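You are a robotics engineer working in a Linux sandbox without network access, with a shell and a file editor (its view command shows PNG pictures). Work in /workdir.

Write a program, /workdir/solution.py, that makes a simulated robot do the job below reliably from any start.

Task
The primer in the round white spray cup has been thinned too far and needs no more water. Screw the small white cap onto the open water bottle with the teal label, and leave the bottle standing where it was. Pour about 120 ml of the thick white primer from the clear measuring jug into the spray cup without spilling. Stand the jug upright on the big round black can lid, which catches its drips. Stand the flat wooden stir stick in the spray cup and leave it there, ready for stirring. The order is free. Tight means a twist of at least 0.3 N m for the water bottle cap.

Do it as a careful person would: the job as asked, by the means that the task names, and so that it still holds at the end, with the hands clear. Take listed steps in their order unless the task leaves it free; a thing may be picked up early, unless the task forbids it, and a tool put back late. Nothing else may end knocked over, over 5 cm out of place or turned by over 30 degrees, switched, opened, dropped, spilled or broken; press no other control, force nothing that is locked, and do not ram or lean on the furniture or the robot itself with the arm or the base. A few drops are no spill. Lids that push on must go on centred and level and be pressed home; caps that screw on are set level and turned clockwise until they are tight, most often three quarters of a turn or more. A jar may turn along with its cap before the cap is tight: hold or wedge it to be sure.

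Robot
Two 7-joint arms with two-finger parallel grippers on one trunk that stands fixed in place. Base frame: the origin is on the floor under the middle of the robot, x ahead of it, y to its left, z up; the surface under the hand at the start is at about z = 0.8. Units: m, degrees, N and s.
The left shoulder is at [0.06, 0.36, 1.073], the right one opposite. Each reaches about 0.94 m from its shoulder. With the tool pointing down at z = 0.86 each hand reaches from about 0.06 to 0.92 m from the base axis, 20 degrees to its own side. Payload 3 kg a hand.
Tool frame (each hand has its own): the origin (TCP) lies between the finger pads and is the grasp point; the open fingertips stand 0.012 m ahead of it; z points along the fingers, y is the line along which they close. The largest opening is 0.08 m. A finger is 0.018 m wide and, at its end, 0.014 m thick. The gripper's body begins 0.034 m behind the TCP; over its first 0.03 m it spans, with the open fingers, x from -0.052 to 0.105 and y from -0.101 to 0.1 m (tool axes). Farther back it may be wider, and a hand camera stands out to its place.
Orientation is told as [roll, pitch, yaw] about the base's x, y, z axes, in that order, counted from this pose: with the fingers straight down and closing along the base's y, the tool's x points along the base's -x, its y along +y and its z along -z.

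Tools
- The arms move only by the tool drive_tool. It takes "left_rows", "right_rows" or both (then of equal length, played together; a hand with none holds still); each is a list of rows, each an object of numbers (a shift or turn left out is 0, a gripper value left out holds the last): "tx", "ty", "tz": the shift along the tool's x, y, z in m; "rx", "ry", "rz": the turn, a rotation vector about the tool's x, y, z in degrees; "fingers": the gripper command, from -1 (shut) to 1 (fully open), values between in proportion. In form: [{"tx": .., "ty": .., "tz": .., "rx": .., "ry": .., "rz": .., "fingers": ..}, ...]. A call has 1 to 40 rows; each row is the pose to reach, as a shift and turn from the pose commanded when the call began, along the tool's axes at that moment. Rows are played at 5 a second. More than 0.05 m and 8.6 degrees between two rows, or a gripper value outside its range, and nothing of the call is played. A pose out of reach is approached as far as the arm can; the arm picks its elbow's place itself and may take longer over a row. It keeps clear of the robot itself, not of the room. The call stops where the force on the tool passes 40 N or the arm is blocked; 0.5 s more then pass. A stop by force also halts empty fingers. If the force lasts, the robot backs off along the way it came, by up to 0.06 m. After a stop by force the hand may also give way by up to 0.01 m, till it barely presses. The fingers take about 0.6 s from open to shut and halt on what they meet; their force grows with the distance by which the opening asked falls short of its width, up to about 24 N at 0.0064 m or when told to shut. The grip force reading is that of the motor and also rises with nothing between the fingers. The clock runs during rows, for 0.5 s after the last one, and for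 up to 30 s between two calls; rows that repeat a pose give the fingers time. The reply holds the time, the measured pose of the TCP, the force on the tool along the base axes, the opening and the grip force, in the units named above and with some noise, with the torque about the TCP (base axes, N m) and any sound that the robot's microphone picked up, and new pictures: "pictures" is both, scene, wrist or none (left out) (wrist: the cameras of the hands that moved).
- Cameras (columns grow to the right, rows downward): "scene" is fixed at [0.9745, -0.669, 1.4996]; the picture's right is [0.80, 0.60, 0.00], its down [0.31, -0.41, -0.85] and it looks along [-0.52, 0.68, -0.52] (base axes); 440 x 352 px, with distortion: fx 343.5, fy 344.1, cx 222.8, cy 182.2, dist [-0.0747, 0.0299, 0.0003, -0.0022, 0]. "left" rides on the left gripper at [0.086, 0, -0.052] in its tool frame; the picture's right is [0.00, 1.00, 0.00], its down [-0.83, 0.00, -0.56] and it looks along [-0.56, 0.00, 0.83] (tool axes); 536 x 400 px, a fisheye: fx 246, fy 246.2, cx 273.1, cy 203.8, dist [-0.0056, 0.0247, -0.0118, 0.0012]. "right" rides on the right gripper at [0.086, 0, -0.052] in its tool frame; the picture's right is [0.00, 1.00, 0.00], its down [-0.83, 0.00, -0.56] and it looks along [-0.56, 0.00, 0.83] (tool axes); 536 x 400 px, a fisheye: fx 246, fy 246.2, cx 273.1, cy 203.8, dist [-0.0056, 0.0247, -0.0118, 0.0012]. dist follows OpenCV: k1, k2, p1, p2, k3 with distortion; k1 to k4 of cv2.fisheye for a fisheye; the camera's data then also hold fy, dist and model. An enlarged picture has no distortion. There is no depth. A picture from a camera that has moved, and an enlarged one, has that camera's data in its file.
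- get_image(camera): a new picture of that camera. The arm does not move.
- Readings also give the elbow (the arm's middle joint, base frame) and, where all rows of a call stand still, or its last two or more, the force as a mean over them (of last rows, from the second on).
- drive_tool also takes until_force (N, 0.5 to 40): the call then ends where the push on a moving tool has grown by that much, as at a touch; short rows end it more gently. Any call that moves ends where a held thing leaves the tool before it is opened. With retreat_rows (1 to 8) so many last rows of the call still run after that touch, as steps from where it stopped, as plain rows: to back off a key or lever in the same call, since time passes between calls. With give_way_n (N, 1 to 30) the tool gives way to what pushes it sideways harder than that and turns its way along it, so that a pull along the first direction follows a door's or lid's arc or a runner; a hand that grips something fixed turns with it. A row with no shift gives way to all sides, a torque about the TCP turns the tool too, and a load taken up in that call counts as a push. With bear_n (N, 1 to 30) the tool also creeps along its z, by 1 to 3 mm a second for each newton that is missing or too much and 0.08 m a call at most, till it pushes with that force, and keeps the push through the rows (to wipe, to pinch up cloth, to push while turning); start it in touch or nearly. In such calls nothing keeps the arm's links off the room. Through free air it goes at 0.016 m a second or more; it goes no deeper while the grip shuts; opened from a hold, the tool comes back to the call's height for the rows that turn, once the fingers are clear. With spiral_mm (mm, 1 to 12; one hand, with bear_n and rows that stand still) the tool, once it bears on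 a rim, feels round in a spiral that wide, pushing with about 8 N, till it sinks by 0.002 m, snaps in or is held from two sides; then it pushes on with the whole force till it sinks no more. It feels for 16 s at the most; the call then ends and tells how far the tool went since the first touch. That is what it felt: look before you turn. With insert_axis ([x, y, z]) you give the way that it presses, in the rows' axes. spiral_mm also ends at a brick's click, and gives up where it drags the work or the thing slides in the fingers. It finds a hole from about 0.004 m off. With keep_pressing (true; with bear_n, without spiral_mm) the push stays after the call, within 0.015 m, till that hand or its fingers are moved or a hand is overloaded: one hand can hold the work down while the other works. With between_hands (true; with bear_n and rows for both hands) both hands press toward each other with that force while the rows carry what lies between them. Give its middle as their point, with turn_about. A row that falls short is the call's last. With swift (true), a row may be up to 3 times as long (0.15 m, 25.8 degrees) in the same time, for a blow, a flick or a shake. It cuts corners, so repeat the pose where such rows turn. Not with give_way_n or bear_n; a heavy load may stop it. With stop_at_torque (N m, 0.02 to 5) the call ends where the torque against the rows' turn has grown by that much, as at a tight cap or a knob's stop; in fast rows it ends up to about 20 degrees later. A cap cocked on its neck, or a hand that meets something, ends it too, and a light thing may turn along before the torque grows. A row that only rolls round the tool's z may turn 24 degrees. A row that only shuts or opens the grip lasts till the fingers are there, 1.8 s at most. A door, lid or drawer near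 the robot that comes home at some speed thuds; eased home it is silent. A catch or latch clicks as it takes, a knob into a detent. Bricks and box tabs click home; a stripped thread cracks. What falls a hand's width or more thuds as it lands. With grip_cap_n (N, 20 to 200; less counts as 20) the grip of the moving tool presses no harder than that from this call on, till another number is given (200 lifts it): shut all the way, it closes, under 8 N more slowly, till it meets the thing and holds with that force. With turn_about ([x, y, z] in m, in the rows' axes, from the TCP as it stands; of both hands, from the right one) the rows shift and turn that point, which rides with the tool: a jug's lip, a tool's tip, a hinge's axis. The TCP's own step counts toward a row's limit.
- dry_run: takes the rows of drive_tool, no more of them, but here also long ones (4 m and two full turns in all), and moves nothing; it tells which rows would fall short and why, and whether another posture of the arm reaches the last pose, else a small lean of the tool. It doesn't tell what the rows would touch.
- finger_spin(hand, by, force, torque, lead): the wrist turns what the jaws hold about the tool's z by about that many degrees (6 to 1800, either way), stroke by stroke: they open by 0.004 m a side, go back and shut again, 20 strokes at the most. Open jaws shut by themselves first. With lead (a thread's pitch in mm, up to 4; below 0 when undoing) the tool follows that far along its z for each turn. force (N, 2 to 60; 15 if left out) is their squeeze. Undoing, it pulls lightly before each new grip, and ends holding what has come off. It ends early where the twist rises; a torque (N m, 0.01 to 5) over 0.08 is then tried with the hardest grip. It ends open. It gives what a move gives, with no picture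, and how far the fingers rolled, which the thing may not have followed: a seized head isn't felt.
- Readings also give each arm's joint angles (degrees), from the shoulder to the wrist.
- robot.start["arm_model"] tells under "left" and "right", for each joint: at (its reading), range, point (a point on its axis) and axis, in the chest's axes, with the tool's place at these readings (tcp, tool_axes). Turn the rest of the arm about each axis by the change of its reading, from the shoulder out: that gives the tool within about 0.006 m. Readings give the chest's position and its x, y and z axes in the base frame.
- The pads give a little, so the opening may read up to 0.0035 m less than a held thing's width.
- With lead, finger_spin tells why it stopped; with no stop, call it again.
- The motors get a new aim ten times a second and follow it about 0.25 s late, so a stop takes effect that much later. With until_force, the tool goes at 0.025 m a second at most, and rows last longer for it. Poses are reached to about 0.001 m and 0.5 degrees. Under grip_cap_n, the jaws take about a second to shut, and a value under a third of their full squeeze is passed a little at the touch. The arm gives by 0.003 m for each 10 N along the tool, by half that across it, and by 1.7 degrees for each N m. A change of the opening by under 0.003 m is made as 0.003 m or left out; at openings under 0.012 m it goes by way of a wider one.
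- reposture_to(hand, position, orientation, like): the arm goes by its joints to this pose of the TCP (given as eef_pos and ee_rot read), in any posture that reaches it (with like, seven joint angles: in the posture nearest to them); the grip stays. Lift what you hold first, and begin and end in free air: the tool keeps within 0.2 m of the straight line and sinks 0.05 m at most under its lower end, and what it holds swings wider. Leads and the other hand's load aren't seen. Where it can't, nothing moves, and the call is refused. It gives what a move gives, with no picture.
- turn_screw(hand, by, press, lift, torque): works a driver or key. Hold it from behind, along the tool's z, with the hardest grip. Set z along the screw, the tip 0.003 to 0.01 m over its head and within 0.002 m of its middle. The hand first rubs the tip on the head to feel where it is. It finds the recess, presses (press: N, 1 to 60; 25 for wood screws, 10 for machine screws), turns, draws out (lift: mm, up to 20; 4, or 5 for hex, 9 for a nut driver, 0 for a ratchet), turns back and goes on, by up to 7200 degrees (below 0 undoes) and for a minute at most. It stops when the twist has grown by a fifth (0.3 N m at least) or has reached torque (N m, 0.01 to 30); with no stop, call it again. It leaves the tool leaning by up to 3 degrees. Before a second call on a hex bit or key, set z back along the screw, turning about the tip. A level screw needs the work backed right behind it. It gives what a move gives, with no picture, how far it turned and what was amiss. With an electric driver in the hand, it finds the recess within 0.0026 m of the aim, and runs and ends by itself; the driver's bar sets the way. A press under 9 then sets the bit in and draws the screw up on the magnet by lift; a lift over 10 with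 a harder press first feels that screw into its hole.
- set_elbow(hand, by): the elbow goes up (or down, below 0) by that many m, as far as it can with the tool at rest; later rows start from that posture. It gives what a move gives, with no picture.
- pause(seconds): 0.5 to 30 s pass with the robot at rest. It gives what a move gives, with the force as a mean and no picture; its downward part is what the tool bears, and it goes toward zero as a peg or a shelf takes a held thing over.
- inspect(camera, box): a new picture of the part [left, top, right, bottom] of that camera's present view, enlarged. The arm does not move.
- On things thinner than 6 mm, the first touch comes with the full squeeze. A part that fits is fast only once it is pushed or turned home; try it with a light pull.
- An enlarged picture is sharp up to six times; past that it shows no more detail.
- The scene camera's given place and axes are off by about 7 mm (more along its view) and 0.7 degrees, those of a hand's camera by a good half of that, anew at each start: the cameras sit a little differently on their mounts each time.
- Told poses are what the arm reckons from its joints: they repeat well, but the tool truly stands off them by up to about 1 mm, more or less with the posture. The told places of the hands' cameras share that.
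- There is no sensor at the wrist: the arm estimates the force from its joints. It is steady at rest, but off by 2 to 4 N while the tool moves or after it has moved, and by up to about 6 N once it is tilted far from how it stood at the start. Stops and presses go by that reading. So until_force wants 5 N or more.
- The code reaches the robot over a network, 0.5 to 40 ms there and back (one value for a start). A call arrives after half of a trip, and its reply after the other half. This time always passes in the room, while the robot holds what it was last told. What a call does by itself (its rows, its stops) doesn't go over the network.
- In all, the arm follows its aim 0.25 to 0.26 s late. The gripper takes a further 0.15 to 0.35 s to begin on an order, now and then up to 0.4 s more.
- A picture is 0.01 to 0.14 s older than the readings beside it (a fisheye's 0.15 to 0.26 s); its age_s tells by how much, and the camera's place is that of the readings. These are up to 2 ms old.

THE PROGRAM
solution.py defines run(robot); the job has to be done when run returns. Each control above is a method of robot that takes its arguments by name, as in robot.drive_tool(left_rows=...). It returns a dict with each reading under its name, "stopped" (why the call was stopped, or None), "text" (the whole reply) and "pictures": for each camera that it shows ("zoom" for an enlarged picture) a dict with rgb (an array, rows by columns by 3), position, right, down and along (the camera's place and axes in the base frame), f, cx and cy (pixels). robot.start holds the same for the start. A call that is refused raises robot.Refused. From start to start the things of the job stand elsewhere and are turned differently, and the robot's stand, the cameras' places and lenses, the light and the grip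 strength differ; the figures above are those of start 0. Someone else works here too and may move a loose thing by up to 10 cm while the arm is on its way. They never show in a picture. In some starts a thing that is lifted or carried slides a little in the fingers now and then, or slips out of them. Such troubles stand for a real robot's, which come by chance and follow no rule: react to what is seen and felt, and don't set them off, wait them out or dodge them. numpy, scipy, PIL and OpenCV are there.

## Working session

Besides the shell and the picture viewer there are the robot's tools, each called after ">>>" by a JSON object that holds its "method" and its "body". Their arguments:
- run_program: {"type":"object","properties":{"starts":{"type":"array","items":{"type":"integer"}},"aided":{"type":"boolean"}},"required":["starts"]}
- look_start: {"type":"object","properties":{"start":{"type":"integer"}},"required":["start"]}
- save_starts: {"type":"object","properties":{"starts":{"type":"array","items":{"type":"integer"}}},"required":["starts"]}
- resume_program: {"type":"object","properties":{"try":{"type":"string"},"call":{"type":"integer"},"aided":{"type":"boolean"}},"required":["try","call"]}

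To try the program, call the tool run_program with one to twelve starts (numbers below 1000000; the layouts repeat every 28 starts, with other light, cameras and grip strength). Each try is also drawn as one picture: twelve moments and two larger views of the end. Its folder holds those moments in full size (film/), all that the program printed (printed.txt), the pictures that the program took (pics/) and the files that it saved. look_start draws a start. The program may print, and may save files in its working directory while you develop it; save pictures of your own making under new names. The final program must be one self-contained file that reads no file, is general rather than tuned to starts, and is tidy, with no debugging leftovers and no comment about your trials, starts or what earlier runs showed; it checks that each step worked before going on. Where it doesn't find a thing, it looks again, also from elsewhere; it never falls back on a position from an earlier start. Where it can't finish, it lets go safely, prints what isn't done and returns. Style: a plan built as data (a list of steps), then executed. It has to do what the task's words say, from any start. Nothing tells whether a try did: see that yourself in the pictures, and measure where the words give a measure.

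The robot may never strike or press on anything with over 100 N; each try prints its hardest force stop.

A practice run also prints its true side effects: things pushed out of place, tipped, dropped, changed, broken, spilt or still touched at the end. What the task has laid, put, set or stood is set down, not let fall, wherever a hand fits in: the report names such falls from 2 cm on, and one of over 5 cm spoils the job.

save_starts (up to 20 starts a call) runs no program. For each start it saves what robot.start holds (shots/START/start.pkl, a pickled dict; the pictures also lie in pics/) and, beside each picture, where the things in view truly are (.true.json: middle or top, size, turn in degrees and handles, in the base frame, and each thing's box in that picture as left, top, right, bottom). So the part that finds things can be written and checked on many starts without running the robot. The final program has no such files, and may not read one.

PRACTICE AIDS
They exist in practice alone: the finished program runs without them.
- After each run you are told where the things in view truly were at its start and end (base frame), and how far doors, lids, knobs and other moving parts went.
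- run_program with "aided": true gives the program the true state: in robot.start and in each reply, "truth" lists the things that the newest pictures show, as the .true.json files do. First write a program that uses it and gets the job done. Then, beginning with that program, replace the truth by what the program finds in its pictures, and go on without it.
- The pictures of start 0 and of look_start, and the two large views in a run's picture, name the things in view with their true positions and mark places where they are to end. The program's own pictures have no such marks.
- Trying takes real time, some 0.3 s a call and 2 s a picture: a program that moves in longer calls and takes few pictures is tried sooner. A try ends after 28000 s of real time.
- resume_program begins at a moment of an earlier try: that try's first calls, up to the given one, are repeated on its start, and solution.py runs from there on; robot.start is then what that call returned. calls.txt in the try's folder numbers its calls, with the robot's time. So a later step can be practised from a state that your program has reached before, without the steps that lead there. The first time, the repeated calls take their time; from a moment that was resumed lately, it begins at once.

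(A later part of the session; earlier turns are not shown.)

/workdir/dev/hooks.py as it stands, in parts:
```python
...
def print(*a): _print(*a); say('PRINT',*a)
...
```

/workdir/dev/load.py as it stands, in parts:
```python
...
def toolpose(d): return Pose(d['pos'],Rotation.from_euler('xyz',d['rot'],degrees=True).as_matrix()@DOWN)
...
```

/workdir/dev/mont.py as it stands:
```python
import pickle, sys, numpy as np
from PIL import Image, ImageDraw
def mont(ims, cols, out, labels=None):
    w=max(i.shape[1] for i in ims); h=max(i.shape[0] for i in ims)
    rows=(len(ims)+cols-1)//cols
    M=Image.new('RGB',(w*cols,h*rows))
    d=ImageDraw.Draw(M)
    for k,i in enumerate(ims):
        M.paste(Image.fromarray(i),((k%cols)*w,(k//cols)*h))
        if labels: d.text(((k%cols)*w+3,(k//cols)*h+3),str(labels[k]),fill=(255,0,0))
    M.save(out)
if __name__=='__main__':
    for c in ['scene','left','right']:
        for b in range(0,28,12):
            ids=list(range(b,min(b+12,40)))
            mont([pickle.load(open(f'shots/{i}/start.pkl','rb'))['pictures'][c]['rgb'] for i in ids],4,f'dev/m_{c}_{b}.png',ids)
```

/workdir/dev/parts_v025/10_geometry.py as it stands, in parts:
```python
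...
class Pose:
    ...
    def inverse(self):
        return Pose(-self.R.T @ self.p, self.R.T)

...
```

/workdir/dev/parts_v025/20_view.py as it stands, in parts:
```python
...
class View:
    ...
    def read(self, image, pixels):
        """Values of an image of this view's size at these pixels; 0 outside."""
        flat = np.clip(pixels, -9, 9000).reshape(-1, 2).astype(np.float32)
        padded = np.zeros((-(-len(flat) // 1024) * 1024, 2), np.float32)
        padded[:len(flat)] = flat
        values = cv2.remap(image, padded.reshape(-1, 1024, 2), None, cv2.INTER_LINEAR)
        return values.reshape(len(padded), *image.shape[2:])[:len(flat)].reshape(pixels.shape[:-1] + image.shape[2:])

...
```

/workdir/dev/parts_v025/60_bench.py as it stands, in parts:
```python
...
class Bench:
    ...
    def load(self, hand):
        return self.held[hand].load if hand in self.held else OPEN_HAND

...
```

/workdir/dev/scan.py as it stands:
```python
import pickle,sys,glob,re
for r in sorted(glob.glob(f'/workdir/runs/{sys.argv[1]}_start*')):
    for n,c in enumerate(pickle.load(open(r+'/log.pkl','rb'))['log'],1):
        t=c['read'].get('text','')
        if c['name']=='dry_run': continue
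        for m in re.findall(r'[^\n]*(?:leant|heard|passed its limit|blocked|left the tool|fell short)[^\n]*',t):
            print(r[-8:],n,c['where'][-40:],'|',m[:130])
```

View /workdir/dev/v.png

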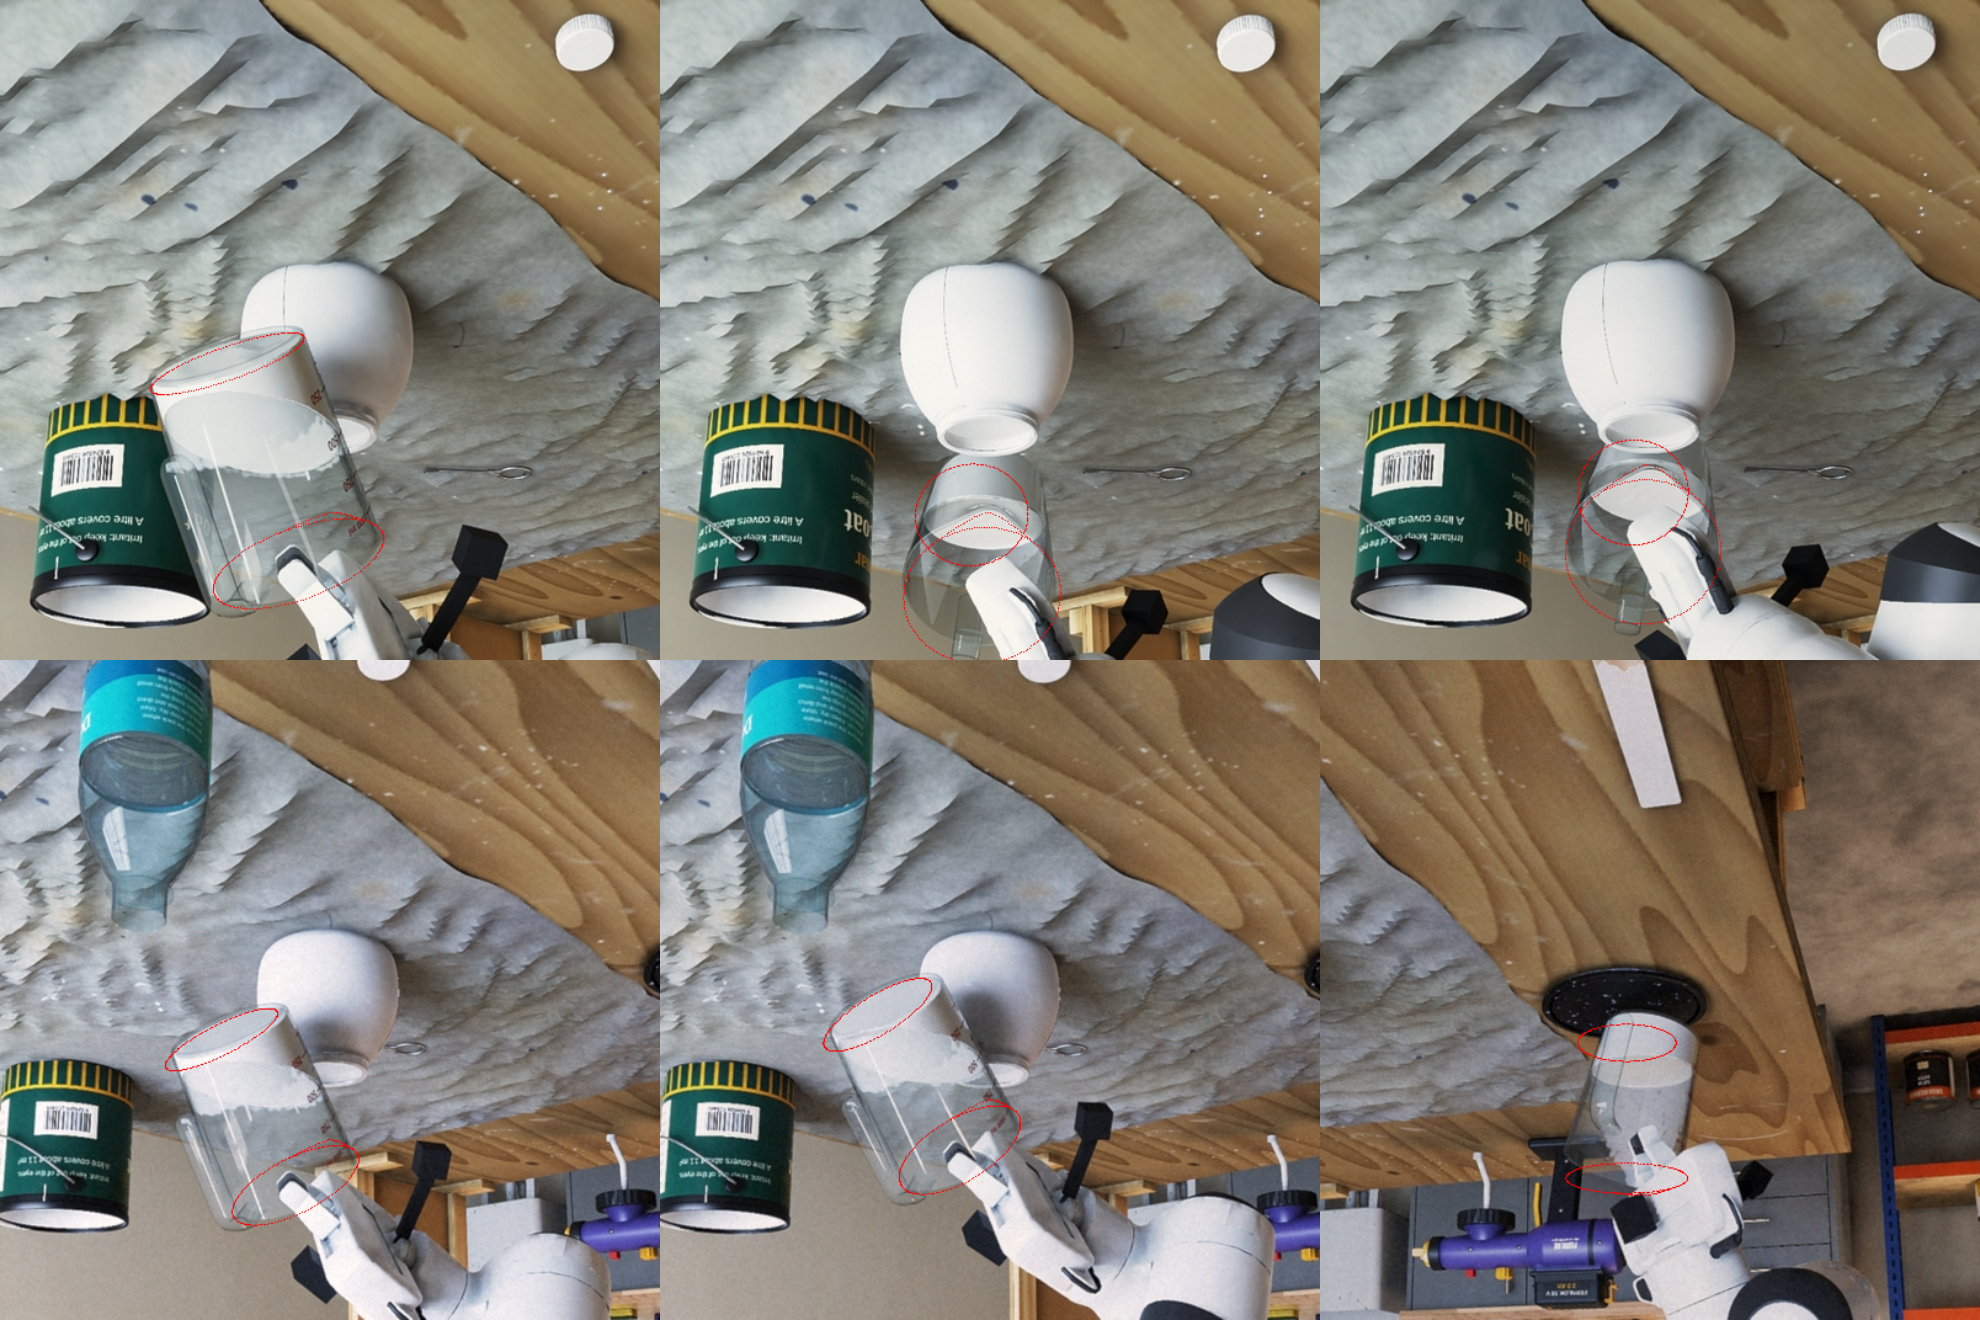

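```bash
cd /workdir; cat > dev/t_b.py <<'E'
exec(open('/workdir/dev/load.py').read())
for d in sorted(glob.glob('runs/01[0-6]_*')):
    try: L=pickle.load(open(d+'/log.pkl','rb'))['log']
    except Exception: continue
    out=[];on=False;last=None
    for c in L:
        r=c['read']
        if c['where'].endswith('take_jug/take') and c['name']=='drive_tool':
            h='left' if 'left_rows' in c['args'] else 'right'
            if r[h+'_width']<0.01 and not on: on=True;t0=r['clock'];ref=None;out.append('|')
        if 'release' in c['where'] and on and 0: on=False
        if on and 'left_eef_pos' in r and 'measuring jug' in c.get('fresh',[]):
            T=toolpose(dict(pos=r[h+'_eef_pos'],rot=r[h+'_ee_rot'])); p=1000*(T.inverse()@np.array(c['truth']['measuring jug']['centre']))
            if ref is None: ref=p
            out.append('%s%.0f:%.0f(w%.1f)'%(c['where'][:1],r['clock']-t0,np.linalg.norm(p-ref),1000*r[h+'_width']))
        if 'release' in c['where']: on=False
    if len(out)>3 and max(float(o.split(':')[1].split('(')[0]) for o in out if ':' in o)>=3: print(d[5:],*out)
E
python dev/t_b.py | cut -c1-260
```

```text
012_start12 | t0:0(w4.5) t2:3(w4.0) t9:5(w3.0) t10:5(w3.0) t17:5(w3.0) t32:6(w3.0) t35:5(w3.0) t40:5(w3.0) t41:5(w3.0) s47:5(w3.0) s51:4(w3.0) s52:5(w6.0)
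012_start16 | t0:0(w4.9) t2:2(w4.9) t9:2(w4.9) t11:1(w4.9) t18:1(w4.9) t34:1(w4.9) t36:2(w4.9) t41:1(w4.9) t42:1(w4.9) s51:3(w4.9) s53:3(w4.9) s57:2(w4.9) s58:3(w7.6) | t0:0(w4.9) t2:1(w4.9) t10:1(w4.6) t13:1(w4.6) t20:1(w4.6) t35:1(w4.6) t38:1(w4.6) t42:1(w4.
012_start17 | t0:0(w4.4) t2:1(w4.4) t9:1(w4.4) t10:2(w4.4) t17:1(w4.4) t33:2(w4.4) t35:1(w4.4) t40:1(w4.4) t41:2(w4.4) s48:1(w4.4) s50:1(w4.4) s51:18(w6.7)
012_start18 | t0:0(w3.9) t2:2(w3.6) t9:3(w2.8) t12:2(w2.8) t18:2(w2.8) t34:2(w2.8) t37:2(w2.8) t41:2(w2.8) t43:2(w2.8) s51:2(w2.8) s55:2(w2.8) s56:2(w5.9)
012_start22 | t0:0(w4.6) t2:1(w4.6) t10:1(w4.6) t15:1(w4.6) t17:2(w4.6) t23:1(w4.6) t39:2(w4.6) t41:1(w4.6) t46:2(w4.6) t47:2(w4.6) s54:3(w4.0) s58:2(w4.0) s59:4(w6.3)
012_start23 | t0:0(w4.7) t2:2(w5.0) t9:4(w4.7) t10:4(w4.7) t17:4(w4.7) t33:4(w4.7) t35:5(w4.0) t40:5(w4.0) t41:6(w2.8) s48:7(w3.1) s51:7(w2.8) s52:10(w6.2)
012_start25 | t0:0(w4.5) t2:1(w4.5) t9:2(w4.2) t11:1(w4.2) t18:2(w4.2) t34:2(w4.2) t36:2(w4.2) t40:2(w4.2) t42:1(w4.2) s51:3(w3.0) s54:4(w3.0) s55:6(w6.0)
013_start26 | t0:0(w3.4) t2:2(w3.4) t10:1(w3.4) t13:1(w3.4) t15:1(w3.4) t22:1(w3.4) t25:1(w3.4) t26:1(w3.4) t40:1(w3.4) t42:1(w3.3) t47:1(w3.3) t48:1(w3.3) s57:2(w3.2) s58:2(w3.2) s60:1(w3.2) s65:2(w3.2) s66:6(w6.5)
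013_start27 | t0:0(w5.0) t2:2(w5.0) t9:1(w5.0) t12:1(w5.0) t14:1(w5.0) t20:1(w5.0) t24:1(w5.0) t25:0(w5.0) t39:0(w4.8) t41:1(w4.8) t46:1(w4.8) t47:1(w4.8) s54:7(w4.2) s56:7(w4.2) s60:4(w4.2) s62:5(w6.2)
014_start30 | t0:0(w5.1) t2:9(w5.9) t10:1(w4.7) t14:1(w4.7) t15:2(w4.7) t22:2(w4.7) t25:2(w4.7) t27:2(w4.7) t40:2(w4.7) t43:2(w4.7) t47:2(w4.7) t48:2(w4.7) s57:5(w5.1) s58:6(w5.5) s61:6(w5.5) s66:3(w4.7) s67:5(w7.8)
014_start35 | t0:0(w4.7) t2:2(w4.7) t9:1(w4.7) t13:1(w4.7) t15:1(w4.7) t21:1(w4.7) t25:1(w4.7) t26:1(w4.7) t39:2(w4.7) t42:1(w4.7) t46:1(w4.7) t48:1(w4.7) s56:6(w2.7) s58:6(w2.7) c66:6(w2.7) c68:5(w2.7) c70:5(w2.7) c73:5(w2.7) c75:5(w2.7) c78:5(w2.7) c82:5(w2.
014_start36 | t0:0(w4.4) t2:1(w4.7) t10:3(w4.4) t13:2(w4.4) t14:3(w4.4) t21:3(w4.4) t25:3(w4.4) t26:3(w4.4) t39:3(w4.4) t42:3(w4.4) t46:3(w4.4) t48:5(w2.9) s56:7(w2.9) s58:7(w2.9) s63:7(w2.9) s64:11(w6.0)
014_start43 | t0:0(w4.9) t2:24(w4.6) t10:271(w0.0) c11:278(w1.9) | t0:0(w4.6) t2:1(w4.6) t10:2(w4.3) t12:2(w4.3) t15:2(w4.3) t17:3(w3.5) t24:3(w3.5) t27:2(w3.5) t28:3(w3.5) t42:3(w3.5) t44:3(w3.5) t49:3(w3.5) t50:2(w3.5) s59:4(w3.0) s61:4(w3.0) s66:4(w3.0) s67
016_start56 | t0:0(w3.7) t2:1(w3.7) t10:2(w3.5) t14:2(w3.5) t17:2(w3.5) t19:2(w3.5) t20:1(w3.5) t27:1(w3.7) t30:2(w3.5) t31:2(w3.5) t45:1(w3.5) t47:2(w3.5) t52:2(w3.5) t53:2(w3.5) s61:2(w3.5) s63:2(w3.5) s68:2(w3.5) s70:3(w6.9)
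016_start58 | t0:0(w4.9) t2:6(w5.5) t10:5(w4.7) t13:4(w4.7) t15:5(w4.7) t16:5(w4.7) t23:4(w4.7) t26:5(w4.7) t28:5(w4.7) t41:5(w4.7) t44:5(w4.7) t48:5(w4.7) t50:5(w4.7) s58:10(w3.4) s60:9(w3.4) s63:9(w3.4) s66:9(w3.4) s68:13(w6.5)
016_start61 | t0:0(w4.3) t2:1(w4.3) t9:0(w4.3) t13:1(w4.3) t14:1(w4.3) t15:1(w4.3) t22:5(w3.2) t26:4(w3.2) t27:4(w3.2) t40:4(w3.2) t43:4(w3.2) t47:4(w3.2) t48:4(w3.2) s55:4(w3.2) s57:4(w3.2) s62:4(w3.2) s63:10(w6.8) | t0:0(w4.3) t2:1(w4.3) t10:0(w4.3) t12:1(w4
016_start63 | t0:0(w4.7) t2:2(w4.7) t9:1(w4.7) t12:1(w4.7) t14:2(w4.7) t15:1(w4.7) t22:5(w4.2) t26:5(w4.2) t27:5(w4.2) t40:5(w4.2) t43:5(w4.2) t47:5(w4.2) t48:5(w4.2) s56:7(w4.2) s58:7(w4.2) s62:6(w4.2) s64:10(w6.5)
016_start71 | t0:0(w5.0) t2:2(w5.0) t10:1(w5.0) t16:1(w5.0) t19:1(w4.8) t21:1(w4.8) t22:1(w4.8) t29:0(w4.8) t32:0(w4.8) t34:1(w4.8) t47:1(w4.8) t50:1(w4.8) t54:1(w4.8) t56:1(w4.8) s64:8(w4.5) s67:8(w4.5) s71:3(w3.9) s72:6(w6.2)
016_start72 | t0:0(w5.0) t2:7(w5.9) t9:1(w5.0) t12:1(w5.0) t14:2(w5.0) t15:1(w5.0) t22:1(w5.0) t25:1(w5.0) t26:2(w5.0) t40:1(w5.0) t42:1(w5.0) t47:1(w5.0) t48:1(w5.0) s57:4(w5.3) s57:4(w5.3) s59:4(w5.3) s64:2(w5.0) s65:4(w8.3)
016_start76 | t0:0(w4.3) t2:1(w4.3) t8:3(w3.4) t12:4(w2.9) t13:4(w2.9) t14:4(w2.9) t21:4(w2.9) t25:4(w2.9) t26:4(w2.9) t39:4(w2.9) t42:5(w2.9) t46:4(w2.9) t48:4(w2.9) s55:4(w2.9) s57:4(w2.9) s62:5(w2.9) s63:8(w6.2) | t0:0(w4.3) t2:1(w4.3) t9:1(w4.3) t13:1(w4.3
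016_start81 | t0:0(w4.6) t2:3(w5.0) t9:2(w4.5) t12:2(w4.5) t14:2(w4.5) t15:2(w4.5) t22:2(w4.5) t25:2(w4.5) t26:2(w4.5) t40:2(w4.5) t43:2(w4.5) t47:1(w4.5) t48:2(w4.5) s57:3(w4.5) s59:2(w4.5) s63:2(w4.5) s64:3(w7.0)
```

```bash
cd /workdir; cat dev/t_pour2.py; sed -i 's/low=\[c2 for c2 in L\[i:\] if c2\[.where.\].endswith(.stand_jug\/lower.)\]\[0\]/low=([c2 for c2 in L[i:] if c2["where"].endswith("stand_jug\/lower")]+[c])[0]/' dev/t_pour2.py; python dev/t_pour2.py 025 2>&1 | tail -16;  python dev/t_pour2.py 020 | cut -c1-130; python dev/t_pour2.py 017 | cut -c1-130
```

```text
exec(open('/workdir/dev/load.py').read())
import re
def tool_of(r,h): return Pose(r[h+'_eef_pos'],Rotation.from_euler('xyz',r[h+'_ee_rot'],degrees=True).as_matrix()@DOWN)
if __name__=='__main__':
 for run in sorted(sum([glob.glob('runs/'+a+'*') for a in sys.argv[1:]],[])):
    D=pickle.load(open(run+'/log.pkl','rb')); L=D['log']
    lv=[float(x) for x in re.findall(r'full \d+ left (\d+)',open(run+'/log.txt').read())]
    k=0
    for i,c in enumerate(L):
        if c["name"]=="pause" and c["args"]["seconds"]>=10 and k+1<len(lv):
            d=[x for x in D['views'] if x['n']>i and x['held']][0]; hand=list(d['held'])[0]; _,gp,gR=d['held'][hand]
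            d0=[x for x in D['views'] if x['n']<i and 'jug' in x['things']][-1]; grip=Pose(*d0['things']['jug']).inverse()@Pose(gp,gR)
            jug=tool_of(c['read'],hand)@grip.inverse(); tilt=np.degrees(np.arccos(jug.R[2,2]))
            side=np.degrees(np.arcsin(jug.R[2,1]))
            low=[c2 for c2 in L[i:] if c2['where'].endswith('stand_jug/lower')][0]
            jl=tool_of(low['read'],hand)@grip.inverse()
            print(run[5:].replace('start',''),hand[0],'around %3.0f lean %3.0f flip %d'%(wrap(azimuth(grip.p)-180),np.degrees(np.arcsin(grip.R[2,0])),grip.R[0,1]>0),'tilt %.2f'%tilt,
               '%.0f -> %.0f = %3.0f'%(lv[k],lv[k+1],lv[k]-lv[k+1]),'overtilt %5.2f'%(tilt_keeping(lv[k+1])-tilt),'sag %.2f'%sag(grip,lv[k+1]),'F %.1f'%c['read'][hand+'_grasp_force'],c['read'][hand+'_width'],'down %.1f'%(1000*(jl.p[2]-LID_TOP)),'T',c['read'][hand+'_ft_torque']); k+=1
025_124 l around -26 lean  -0 flip 1 tilt 69.10 318 -> 200 = 118 overtilt  0.35 sag 0.72 F 26.5 0.0043 down 1.3 T [0.03, 0.05, 0.23]
025_125 l around  26 lean -22 flip 0 tilt 70.39 299 -> 181 = 118 overtilt  0.15 sag 0.21 F 43.9 0.0047 down 3.0 T [0.13, -0.25, 0.21]
025_126 r around -36 lean -22 flip 1 tilt 70.59 298 -> 203 =  95 overtilt -1.31 sag 0.29 F 21.8 0.0033 down 1.8 T [0.04, 0.1, -0.19]
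025_126 r around -36 lean -22 flip 1 tilt 70.59 203 -> 186 =  17 overtilt -0.34 sag 0.23 F 21.8 0.0031 down 0.4 T [0.28, 0.23, -0.32]
025_127 r around  29 lean   0 flip 1 tilt 37.80 407 -> 405 =   2 overtilt 21.56 sag 1.45 F 0.1 0.0799 down 402.0 T [0.04, -0.03, -0.18]
025_128 r around -26 lean -22 flip 1 tilt 64.22 410 -> 279 = 131 overtilt  1.06 sag 0.56 F 27.1 0.0048 down 4.2 T [0.02, 0.48, -0.08]
025_129 l around  26 lean  -0 flip 0 tilt 65.02 386 -> 274 = 112 overtilt  0.50 sag 0.98 F 32.2 0.0037 down 4.5 T [0.15, -0.03, -0.07]
025_130 r around  26 lean  -0 flip 1 tilt 63.92 409 -> 292 = 117 overtilt  0.71 sag 1.05 F 44.2 0.003 down 4.0 T [0.11, 0.22, 0.39]
025_131 l around  26 lean  -0 flip 0 tilt 69.07 318 -> 200 = 118 overtilt  0.38 sag 0.72 F 39.1 0.0044 down 1.2 T [-0.35, 0.24, -0.41]
025_132 l around  26 lean   0 flip 0 tilt 65.67 376 -> 263 = 113 overtilt  0.42 sag 0.95 F 26.1 0.0034 down 6.8 T [0.46, 0.13, -0.03]
025_133 l around -36 lean -22 flip 1 tilt 66.49 367 -> 307 =  60 overtilt -2.60 sag 0.67 F 36.9 0.0031 down 20.0 T [0.14, -0.16, 0.15]
025_133 l around -35 lean -22 flip 1 tilt 66.58 307 -> 241 =  66 overtilt  0.65 sag 0.43 F 37.3 0.0031 down 0.4 T [-0.25, -0.11, 0.19]
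025_134 l around -26 lean  -0 flip 0 tilt 66.54 358 -> 230 = 128 overtilt  1.27 sag 0.83 F 30.1 0.0046 down 1.3 T [-0.65, 0.19, -0.12]
025_135 l around  26 lean -11 flip 0 tilt 67.93 347 -> 223 = 124 overtilt  0.26 sag 0.57 F 29.0 0.0036 down 6.9 T [-0.01, -0.12, -0.05]
020_112 l around -35 lean  22 flip 0 tilt 68.99 323 -> 207 = 116 overtilt  0.07 sag 0.30 F 25.0 0.0029 down 1.9 T [-0.01, 0.16, -0
020_113 r around -26 lean  -0 flip 0 tilt 70.36 296 -> 175 = 121 overtilt  0.52 sag 0.62 F 28.9 0.0045 down 1.1 T [0.19, -0.08, -0
020_114 r around -26 lean -22 flip 1 tilt 67.81 344 -> 259 =  85 overtilt -1.52 sag 0.49 F 37.8 0.003 down 10.1 T [0.16, 0.35, -0.
020_114 r around -26 lean -22 flip 1 tilt 67.68 259 -> 220 =  39 overtilt  0.67 sag 0.35 F 38.4 0.0044 down 5.9 T [0.07, 0.56, -0.
020_115 l around  26 lean  -0 flip 0 tilt 68.02 336 -> 221 = 115 overtilt  0.27 sag 0.79 F 33.9 0.0037 down 3.9 T [-0.17, -0.03, 0
020_116 r around  26 lean  -0 flip 1 tilt 66.16 376 -> 239 = 137 overtilt  1.17 sag 0.85 F 41.0 0.0043 down 2.8 T [0.29, 0.24, -0.
020_117 l around -26 lean  -0 flip 0 tilt 69.77 312 -> 191 = 121 overtilt  0.19 sag 0.68 F 43.0 0.0043 down 1.4 T [-0.14, 0.14, -0
020_118 l around -26 lean -12 flip 1 tilt 66.88 358 -> 256 = 102 overtilt -0.44 sag 0.68 F 24.9 0.0039 down 9.9 T [0.17, 0.02, 0.2
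020_118 l around -26 lean -12 flip 1 tilt 67.09 256 -> 228 =  28 overtilt  0.83 sag 0.58 F 25.0 0.0039 down 8.8 T [0.28, 0.16, 0.2
020_119 r around  26 lean -12 flip 0 tilt 68.63 332 -> 206 = 126 overtilt  0.48 sag 0.50 F 22.7 0.0047 down 2.5 T [-0.6, 0.08, 0.0
020_120 l around -26 lean   0 flip 0 tilt 63.83 412 -> 297 = 115 overtilt  0.55 sag 1.07 F 32.9 0.0044 down 10.3 T [-0.03, -0.16, 
020_121 l around -26 lean  -0 flip 1 tilt 65.81 374 -> 248 = 126 overtilt  1.05 sag 0.89 F 24.3 0.0042 down 1.5 T [0.18, 0.4, -0.4
020_122 l around -26 lean   0 flip 1 tilt 65.69 377 -> 291 =  86 overtilt -1.01 sag 1.05 F 22.7 0.0039 down 7.1 T [0.19, -0.01, -0
020_122 l around  26 lean  -0 flip 0 tilt 65.83 291 -> 261 =  30 overtilt  0.36 sag 0.94 F 23.4 0.0042 down 3.9 T [0.4, -0.13, -0.
020_123 r around  26 lean  -0 flip 1 tilt 70.71 292 -> 182 = 110 overtilt -0.24 sag 0.65 F 25.8 0.0043 down 1.1 T [0.15, -0.05, -0
017_102 r around  26 lean  -0 flip 1 tilt 68.03 336 -> 233 = 103 overtilt -0.38 sag 0.83 F 37.9 0.003 down 4.3 T [0.22, -0.27, 0.4
017_102 r around -26 lean  -0 flip 1 tilt 67.85 233 -> 218 =  15 overtilt  0.61 sag 0.78 F 38.1 0.0046 down 1.3 T [0.23, -0.13, 0.
017_105 l around -36 lean -22 flip 1 tilt 69.39 316 -> 204 = 112 overtilt -0.16 sag 0.29 F 38.8 0.0032 down 1.6 T [0.17, 0.11, -0.
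017_85 r around -26 lean  -0 flip 0 tilt 64.50 400 -> 274 = 126 overtilt  1.02 sag 0.98 F 21.0 0.004 down 1.8 T [-0.45, 0.13, -0.1
017_87 l around  25 lean  -0 flip 0 tilt 69.51 312 -> 189 = 123 overtilt  0.56 sag 0.68 F 44.1 0.0037 down 6.2 T [0.31, -0.04, 0.0
017_90 l around  26 lean -12 flip 0 tilt 65.13 393 -> 272 = 121 overtilt  0.50 sag 0.74 F 40.1 0.0042 down 6.3 T [0.18, 0.04, -0.3
017_92 l around  26 lean  -0 flip 0 tilt 66.42 363 -> 247 = 116 overtilt  0.49 sag 0.89 F 31.8 0.0045 down 1.7 T [0.03, 0.17, 0.32
017_93 l around -26 lean   0 flip 1 tilt 66.94 352 -> 248 = 104 overtilt -0.08 sag 0.89 F 24.2 0.0032 down 4.9 T [0.12, 0.3, -0.24
017_93 l around -26 lean  -0 flip 1 tilt 67.12 248 -> 229 =  19 overtilt  0.74 sag 0.82 F 24.2 0.0029 down 5.6 T [0.08, 0.38, -0.1
017_94 l around -27 lean   0 flip 1 tilt 63.61 412 -> 290 = 122 overtilt  1.12 sag 1.04 F 35.5 0.0045 down 1.7 T [-0.03, 0.28, 0.1
017_95 r around  26 lean  -0 flip 1 tilt 68.77 320 -> 208 = 112 overtilt  0.23 sag 0.75 F 45.4 0.0047 down 1.3 T [0.29, -0.01, -0.
017_96 l around -26 lean   0 flip 1 tilt 64.18 406 -> 275 = 131 overtilt  1.29 sag 0.99 F 44.0 0.0046 down 1.1 T [-0.06, 0.21, -0.
017_97 l around  26 lean -22 flip 0 tilt 65.20 381 -> 264 = 117 overtilt  0.84 sag 0.51 F 28.4 0.005 down 2.7 T [-0.03, 0.55, -0.2
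017_98 r around -36 lean -22 flip 1 tilt 65.95 383 -> 276 = 107 overtilt -0.52 sag 0.55 F 32.2 0.0035 down 2.4 T [0.43, 0.51, -0.2
017_98 r around -36 lean -22 flip 1 tilt 65.68 276 -> 263 =  13 overtilt  0.41 sag 0.51 F 32.0 0.0031 down 25.6 T [0.49, 0.45, -0.
```

```bash
cd /workdir; ls runs/016_start58/pics | head -80 | tr '\n' ' '; echo; grep -n "tip_jug\|stand_jug\|take_jug" runs/016_start58/log.txt | cut -c1-80 | head -30; cat dev/mp.py
```

```text
000_left.json 000_left.png 000_right.json 000_right.png 000_scene.json 000_scene.png 001_left.json 001_left.png 001_right.json 001_right.png 002_left.json 002_left.png 002_right.json 002_right.png 003_left.json 003_left.png 003_right.json 003_right.png 005_left.json 005_left.png 005_right.json 005_right.png 011_zoom.json 011_zoom.png 015_zoom.json 015_zoom.png 021_right.json 021_right.png 030_zoom.json 030_zoom.png 034_zoom.json 034_zoom.png 050_zoom.json 050_zoom.png 062_zoom.json 062_zoom.png 065_zoom.json 065_zoom.png 070_zoom.json 070_zoom.png 073_zoom.json 073_zoom.png 078_zoom.json 078_zoom.png 097_zoom.json 097_zoom.png 101_zoom.json 101_zoom.png 113_zoom.json 113_zoom.png 118_zoom.json 118_zoom.png 119_zoom.json 119_zoom.png 125_zoom.json 125_zoom.png 142_zoom.json 142_zoom.png 145_zoom.json 145_zoom.png 147_zoom.json 147_zoom.png 152_right.json 152_right.png 160_zoom.json 160_zoom.png 161_right.json 161_right.png 174_zoom.json 174_zoom.png 
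17:14 52s take_jug r [ 0.3666 -0.0095  0.9764] w 0.0281 F [0.2, -0.8, -0.7] q [-
19:16 54s take_jug/take r [ 0.3674 -0.0091  0.9322] w 0.0281 F [0.0, 1.7, -1.4] 
20:17 56s take_jug/take r [ 0.3672 -0.0091  0.9276] w 0.0281 F [-1.3, -0.2, -0.3
21:18 58s take_jug/take r [ 0.3672 -0.0087  0.9277] w 0.0049 F [-1.6, 1.4, 0.4] 
22:19 59s take_jug/take r [ 0.3659 -0.0097  0.9575] w 0.0055 F [-1.4, -0.3, -7.8
24:20 68s tip_jug r [ 0.9097 -0.2177  1.0566] w 0.0047 F [-0.8, -1.5, -8.1] q [-
26:21 71s tip_jug/watch l [0.3396 0.5401 1.2396] w 0.0801 F [1.4, 2.0, 2.3] q [ 
29:23 73s tip_jug r [ 0.9013 -0.2076  1.0316] w 0.0047 F [0.1, -1.1, -6.3] q [-1
31:24 74s tip_jug/watch l [0.3401 0.54   1.2401] w 0.0801 F [0.8, 1.9, 1.7] q [ 
34:26 81s tip_jug r [ 0.8851 -0.1918  1.0499] w 0.0047 F [-0.9, -3.3, -5.9] q [-
36:28 85s tip_jug r [ 0.8829 -0.1903  1.0506] w 0.0047 F [1.1, -3.6, -6.4] q [-1
38:30 101s tip_jug r [ 0.9016 -0.208   1.0318] w 0.0047 F [-0.5, -1.9, -3.4] q [
40:32 107s tip_jug r [ 0.9099 -0.2163  1.0562] w 0.0047 F [-0.7, -0.5, -6.3] q [
42:34 116s stand_jug r [0.4115 0.2314 1.0602] w 0.0034 F [-0.3, -0.2, -8.1] q [-
44:35 118s stand_jug r [0.4108 0.2307 0.9653] w 0.0034 F [-3.3, -0.3, -5.5] q [-
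46:36 120s stand_jug/watch l [0.3399 0.5397 1.2399] w 0.0801 F [1.2, 1.3, 1.2] q
49:38 124s stand_jug/lower r [0.4109 0.2318 0.9471] w 0.0034 F [-0.7, -0.6, -5.4
51:39 125s stand_jug/release r [0.4109 0.2317 0.9473] w 0.0065 F [-0.5, -0.3, -1
53:40 126s stand_jug/release r [0.4109 0.2317 0.9473] w 0.0107 F [-0.5, -0.3, -1
55:41 128s stand_jug/release r [0.4109 0.2317 0.9473] w 0.0146 F [-0.5, -0.4, -1
57:42 129s stand_jug/release r [0.4109 0.2317 0.9473] w 0.0286 F [-0.5, -0.3, -1
59:43 130s stand_jug/release r [0.3943 0.2155 1.0022] w 0.0286 F [-1.6, 0.6, -1.
import sys, numpy as np
from PIL import Image
sys.path.insert(0,'/workdir/dev')
from mont import mont
# usage: mp.py out cols scale files...
out,cols,sc=sys.argv[1],int(sys.argv[2]),float(sys.argv[3])
ims=[]
for f in sys.argv[4:]:
    if f.endswith('.pkl'):
        import pickle; d=pickle.load(open(f,'rb')); i=Image.fromarray((d['pic'] if 'pic' in d else d)['rgb'])
    else: i=Image.open(f).convert('RGB')
    ims.append(np.array(i.resize((int(i.width*sc),int(i.height*sc)),Image.LANCZOS)))
mont(ims,cols,out,[f.split('/')[-1] for f in sys.argv[4:]])
```

```bash
cd /workdir; python dev/scan.py 025 | cut -c1-220 | head -50; grep -n -B14 -A12 "blocked" runs/025_start132/log.txt | cut -c1-200
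```

```text
start125 146 stand_stick | stopped in row 4 (right hand): the held thing left the tool; the commanded pose is now the measured one
start127 101 stand_jug | heard: thud
start127 101 stand_jug | stopped in row 27 (left hand): the held thing left the tool; the commanded pose is now the measured one
start127 102 clear_hands/release | heard: thud, thud
start132 66 take_cap/grasp_cap/take | stopped in row 3 (right hand): the arm was blocked (arm near the robot's body); the commanded pose is now the measured one
start132 101 take_cap/grasp_cap/take | stopped in row 5 (right hand): the force on the tool passed its limit at 40 N (the readings are from after the stop); the commande
56-  ~ fit_round examine_neck fitted cap 0.18
57-  ~ fit_neck examine_neck 0.99
58-  = examine_neck bottle [ 0.408 -0.128] 
59-  = examine_bottle 
60-57 139s take_cap/grasp_cap/examine_cap/hover r [ 0.4355 -0.2021  1.0439] w 0.08 F [-0.5, 0.0, -2.7] q [ -6 -14  25 134  11  76  13]  
61-  ~ fit_round examine_cap cap 0.92
62-  = examine_cap cap [ 0.37 -0.2 ] 
63-59 142s take_cap/grasp_cap/park r [ 0.3387 -0.5401  1.2404] w 0.08 F [1.5, 1.0, -3.0] q [-22 -41  -8 131  -5  90 -27]  
64-  ~ plan cap right lean 15
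65-61 148s take_cap/grasp_cap r [ 0.372  -0.2007  0.8438] w 0.0461 F [1.0, -0.4, -2.1] q [-46  -4  79 173  10  -6   8]  
66-  ~ refit confirm cap 0.82 0.5
67-63 150s take_cap/grasp_cap/take r [ 0.3708 -0.1995  0.8189] w 0.0461 F [-0.2, 1.3, -3.3] q [-106   -9  132  171  -16  -13   29]  
68-64 152s take_cap/grasp_cap/take r [ 0.3706 -0.2001  0.8142] w 0.0461 F [0.6, 1.0, -1.8] q [-110  -11  135  171  -19  -14   30]  
69-65 153s take_cap/grasp_cap/take r [ 0.3706 -0.2001  0.8142] w 0.0291 F [0.7, 1.0, -2.4] q [-110  -11  135  171  -19  -14   30]  
70:66 155s take_cap/grasp_cap/take r [ 0.3712 -0.2017  0.8292] w 0.0291 F [0.7, 0.9, -2.9] q [-96 -13 111 164 -72 -12  75] STOP stopped in row 3 (right hand): the arm was blocked (arm near the robot's
71:PRINT screw the cap onto the water bottle: the right hand ended 0.015 m and 0 degrees off its goal: stopped in row 3 (right hand): the arm was blocked (arm near the robot's body); the commanded pos
72-67 163s clear_hands r [ 0.4398 -0.538   1.2406] w 0.029 F [0.2, 0.5, -1.5] q [-38 -32   6 127  15  75 -55]  
73-68 166s clear_hands/survey l [0.3796 0.3001 1.1702] w 0.0798 F [-1.5, -1.0, 1.7] q [-16 -21  20 123   8 111   1]  
74-69 168s clear_hands/survey l [0.5203 0.3201 1.1998] w 0.0798 F [-1.9, -1.2, 0.4] q [-19 -19  21 118   7  80  -1]  
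75-70 171s clear_hands/survey l [0.4204 0.35   1.1788] w 0.0798 F [-0.2, -1.0, -1.1] q [ -4 -36   4 137   3  79 -81]  
76-71 174s clear_hands/survey l [0.4702 0.3499 1.1801] w 0.0798 F [-1.0, -2.1, -0.1] q [  15  -28  -11  130   -5   78 -158]  
77-72 180s clear_hands/survey l [0.3393 0.5408 1.2392] w 0.0798 F [0.3, -1.9, 1.0] q [-34 -40   0 131   0  89 -33]  
78-  ~ evidence cup ok jug ok lid ok bottle ok stick ok can ok
79-  = survey cup [0.639 0.092] jug [0.383 0.334] lid [0.379 0.333] bottle [ 0.408 -0.128] stick [0.298 0.195] can [1.033 0.189] 
80-74 191s clear_hands/put_down r [ 0.3118 -0.096   0.9122] w 0.0283 F [1.5, 1.0, -2.2] q [-15 -54  81 163  74  43 -13]  
81-75 193s clear_hands/put_down r [ 0.3097 -0.0963  0.8341] w 0.0283 F [1.5, -0.7, -2.1] q [-29 -49 103 160  93  34 -24]  
82-76 196s clear_hands/put_down/lower r [ 0.3108 -0.0959  0.8215] w 0.0283 F [0.9, 1.0, -0.9] q [-32 -50 106 159  95  34 -26] STOP stopped in row 11 (right hand): the force on the tool changed by as m
83-77 197s clear_hands/put_down/release r [ 0.3109 -0.096   0.8215] w 0.0314 F [-1.4, 0.7, 1.1] q [-32 -50 106 159  96  34 -26]  
```

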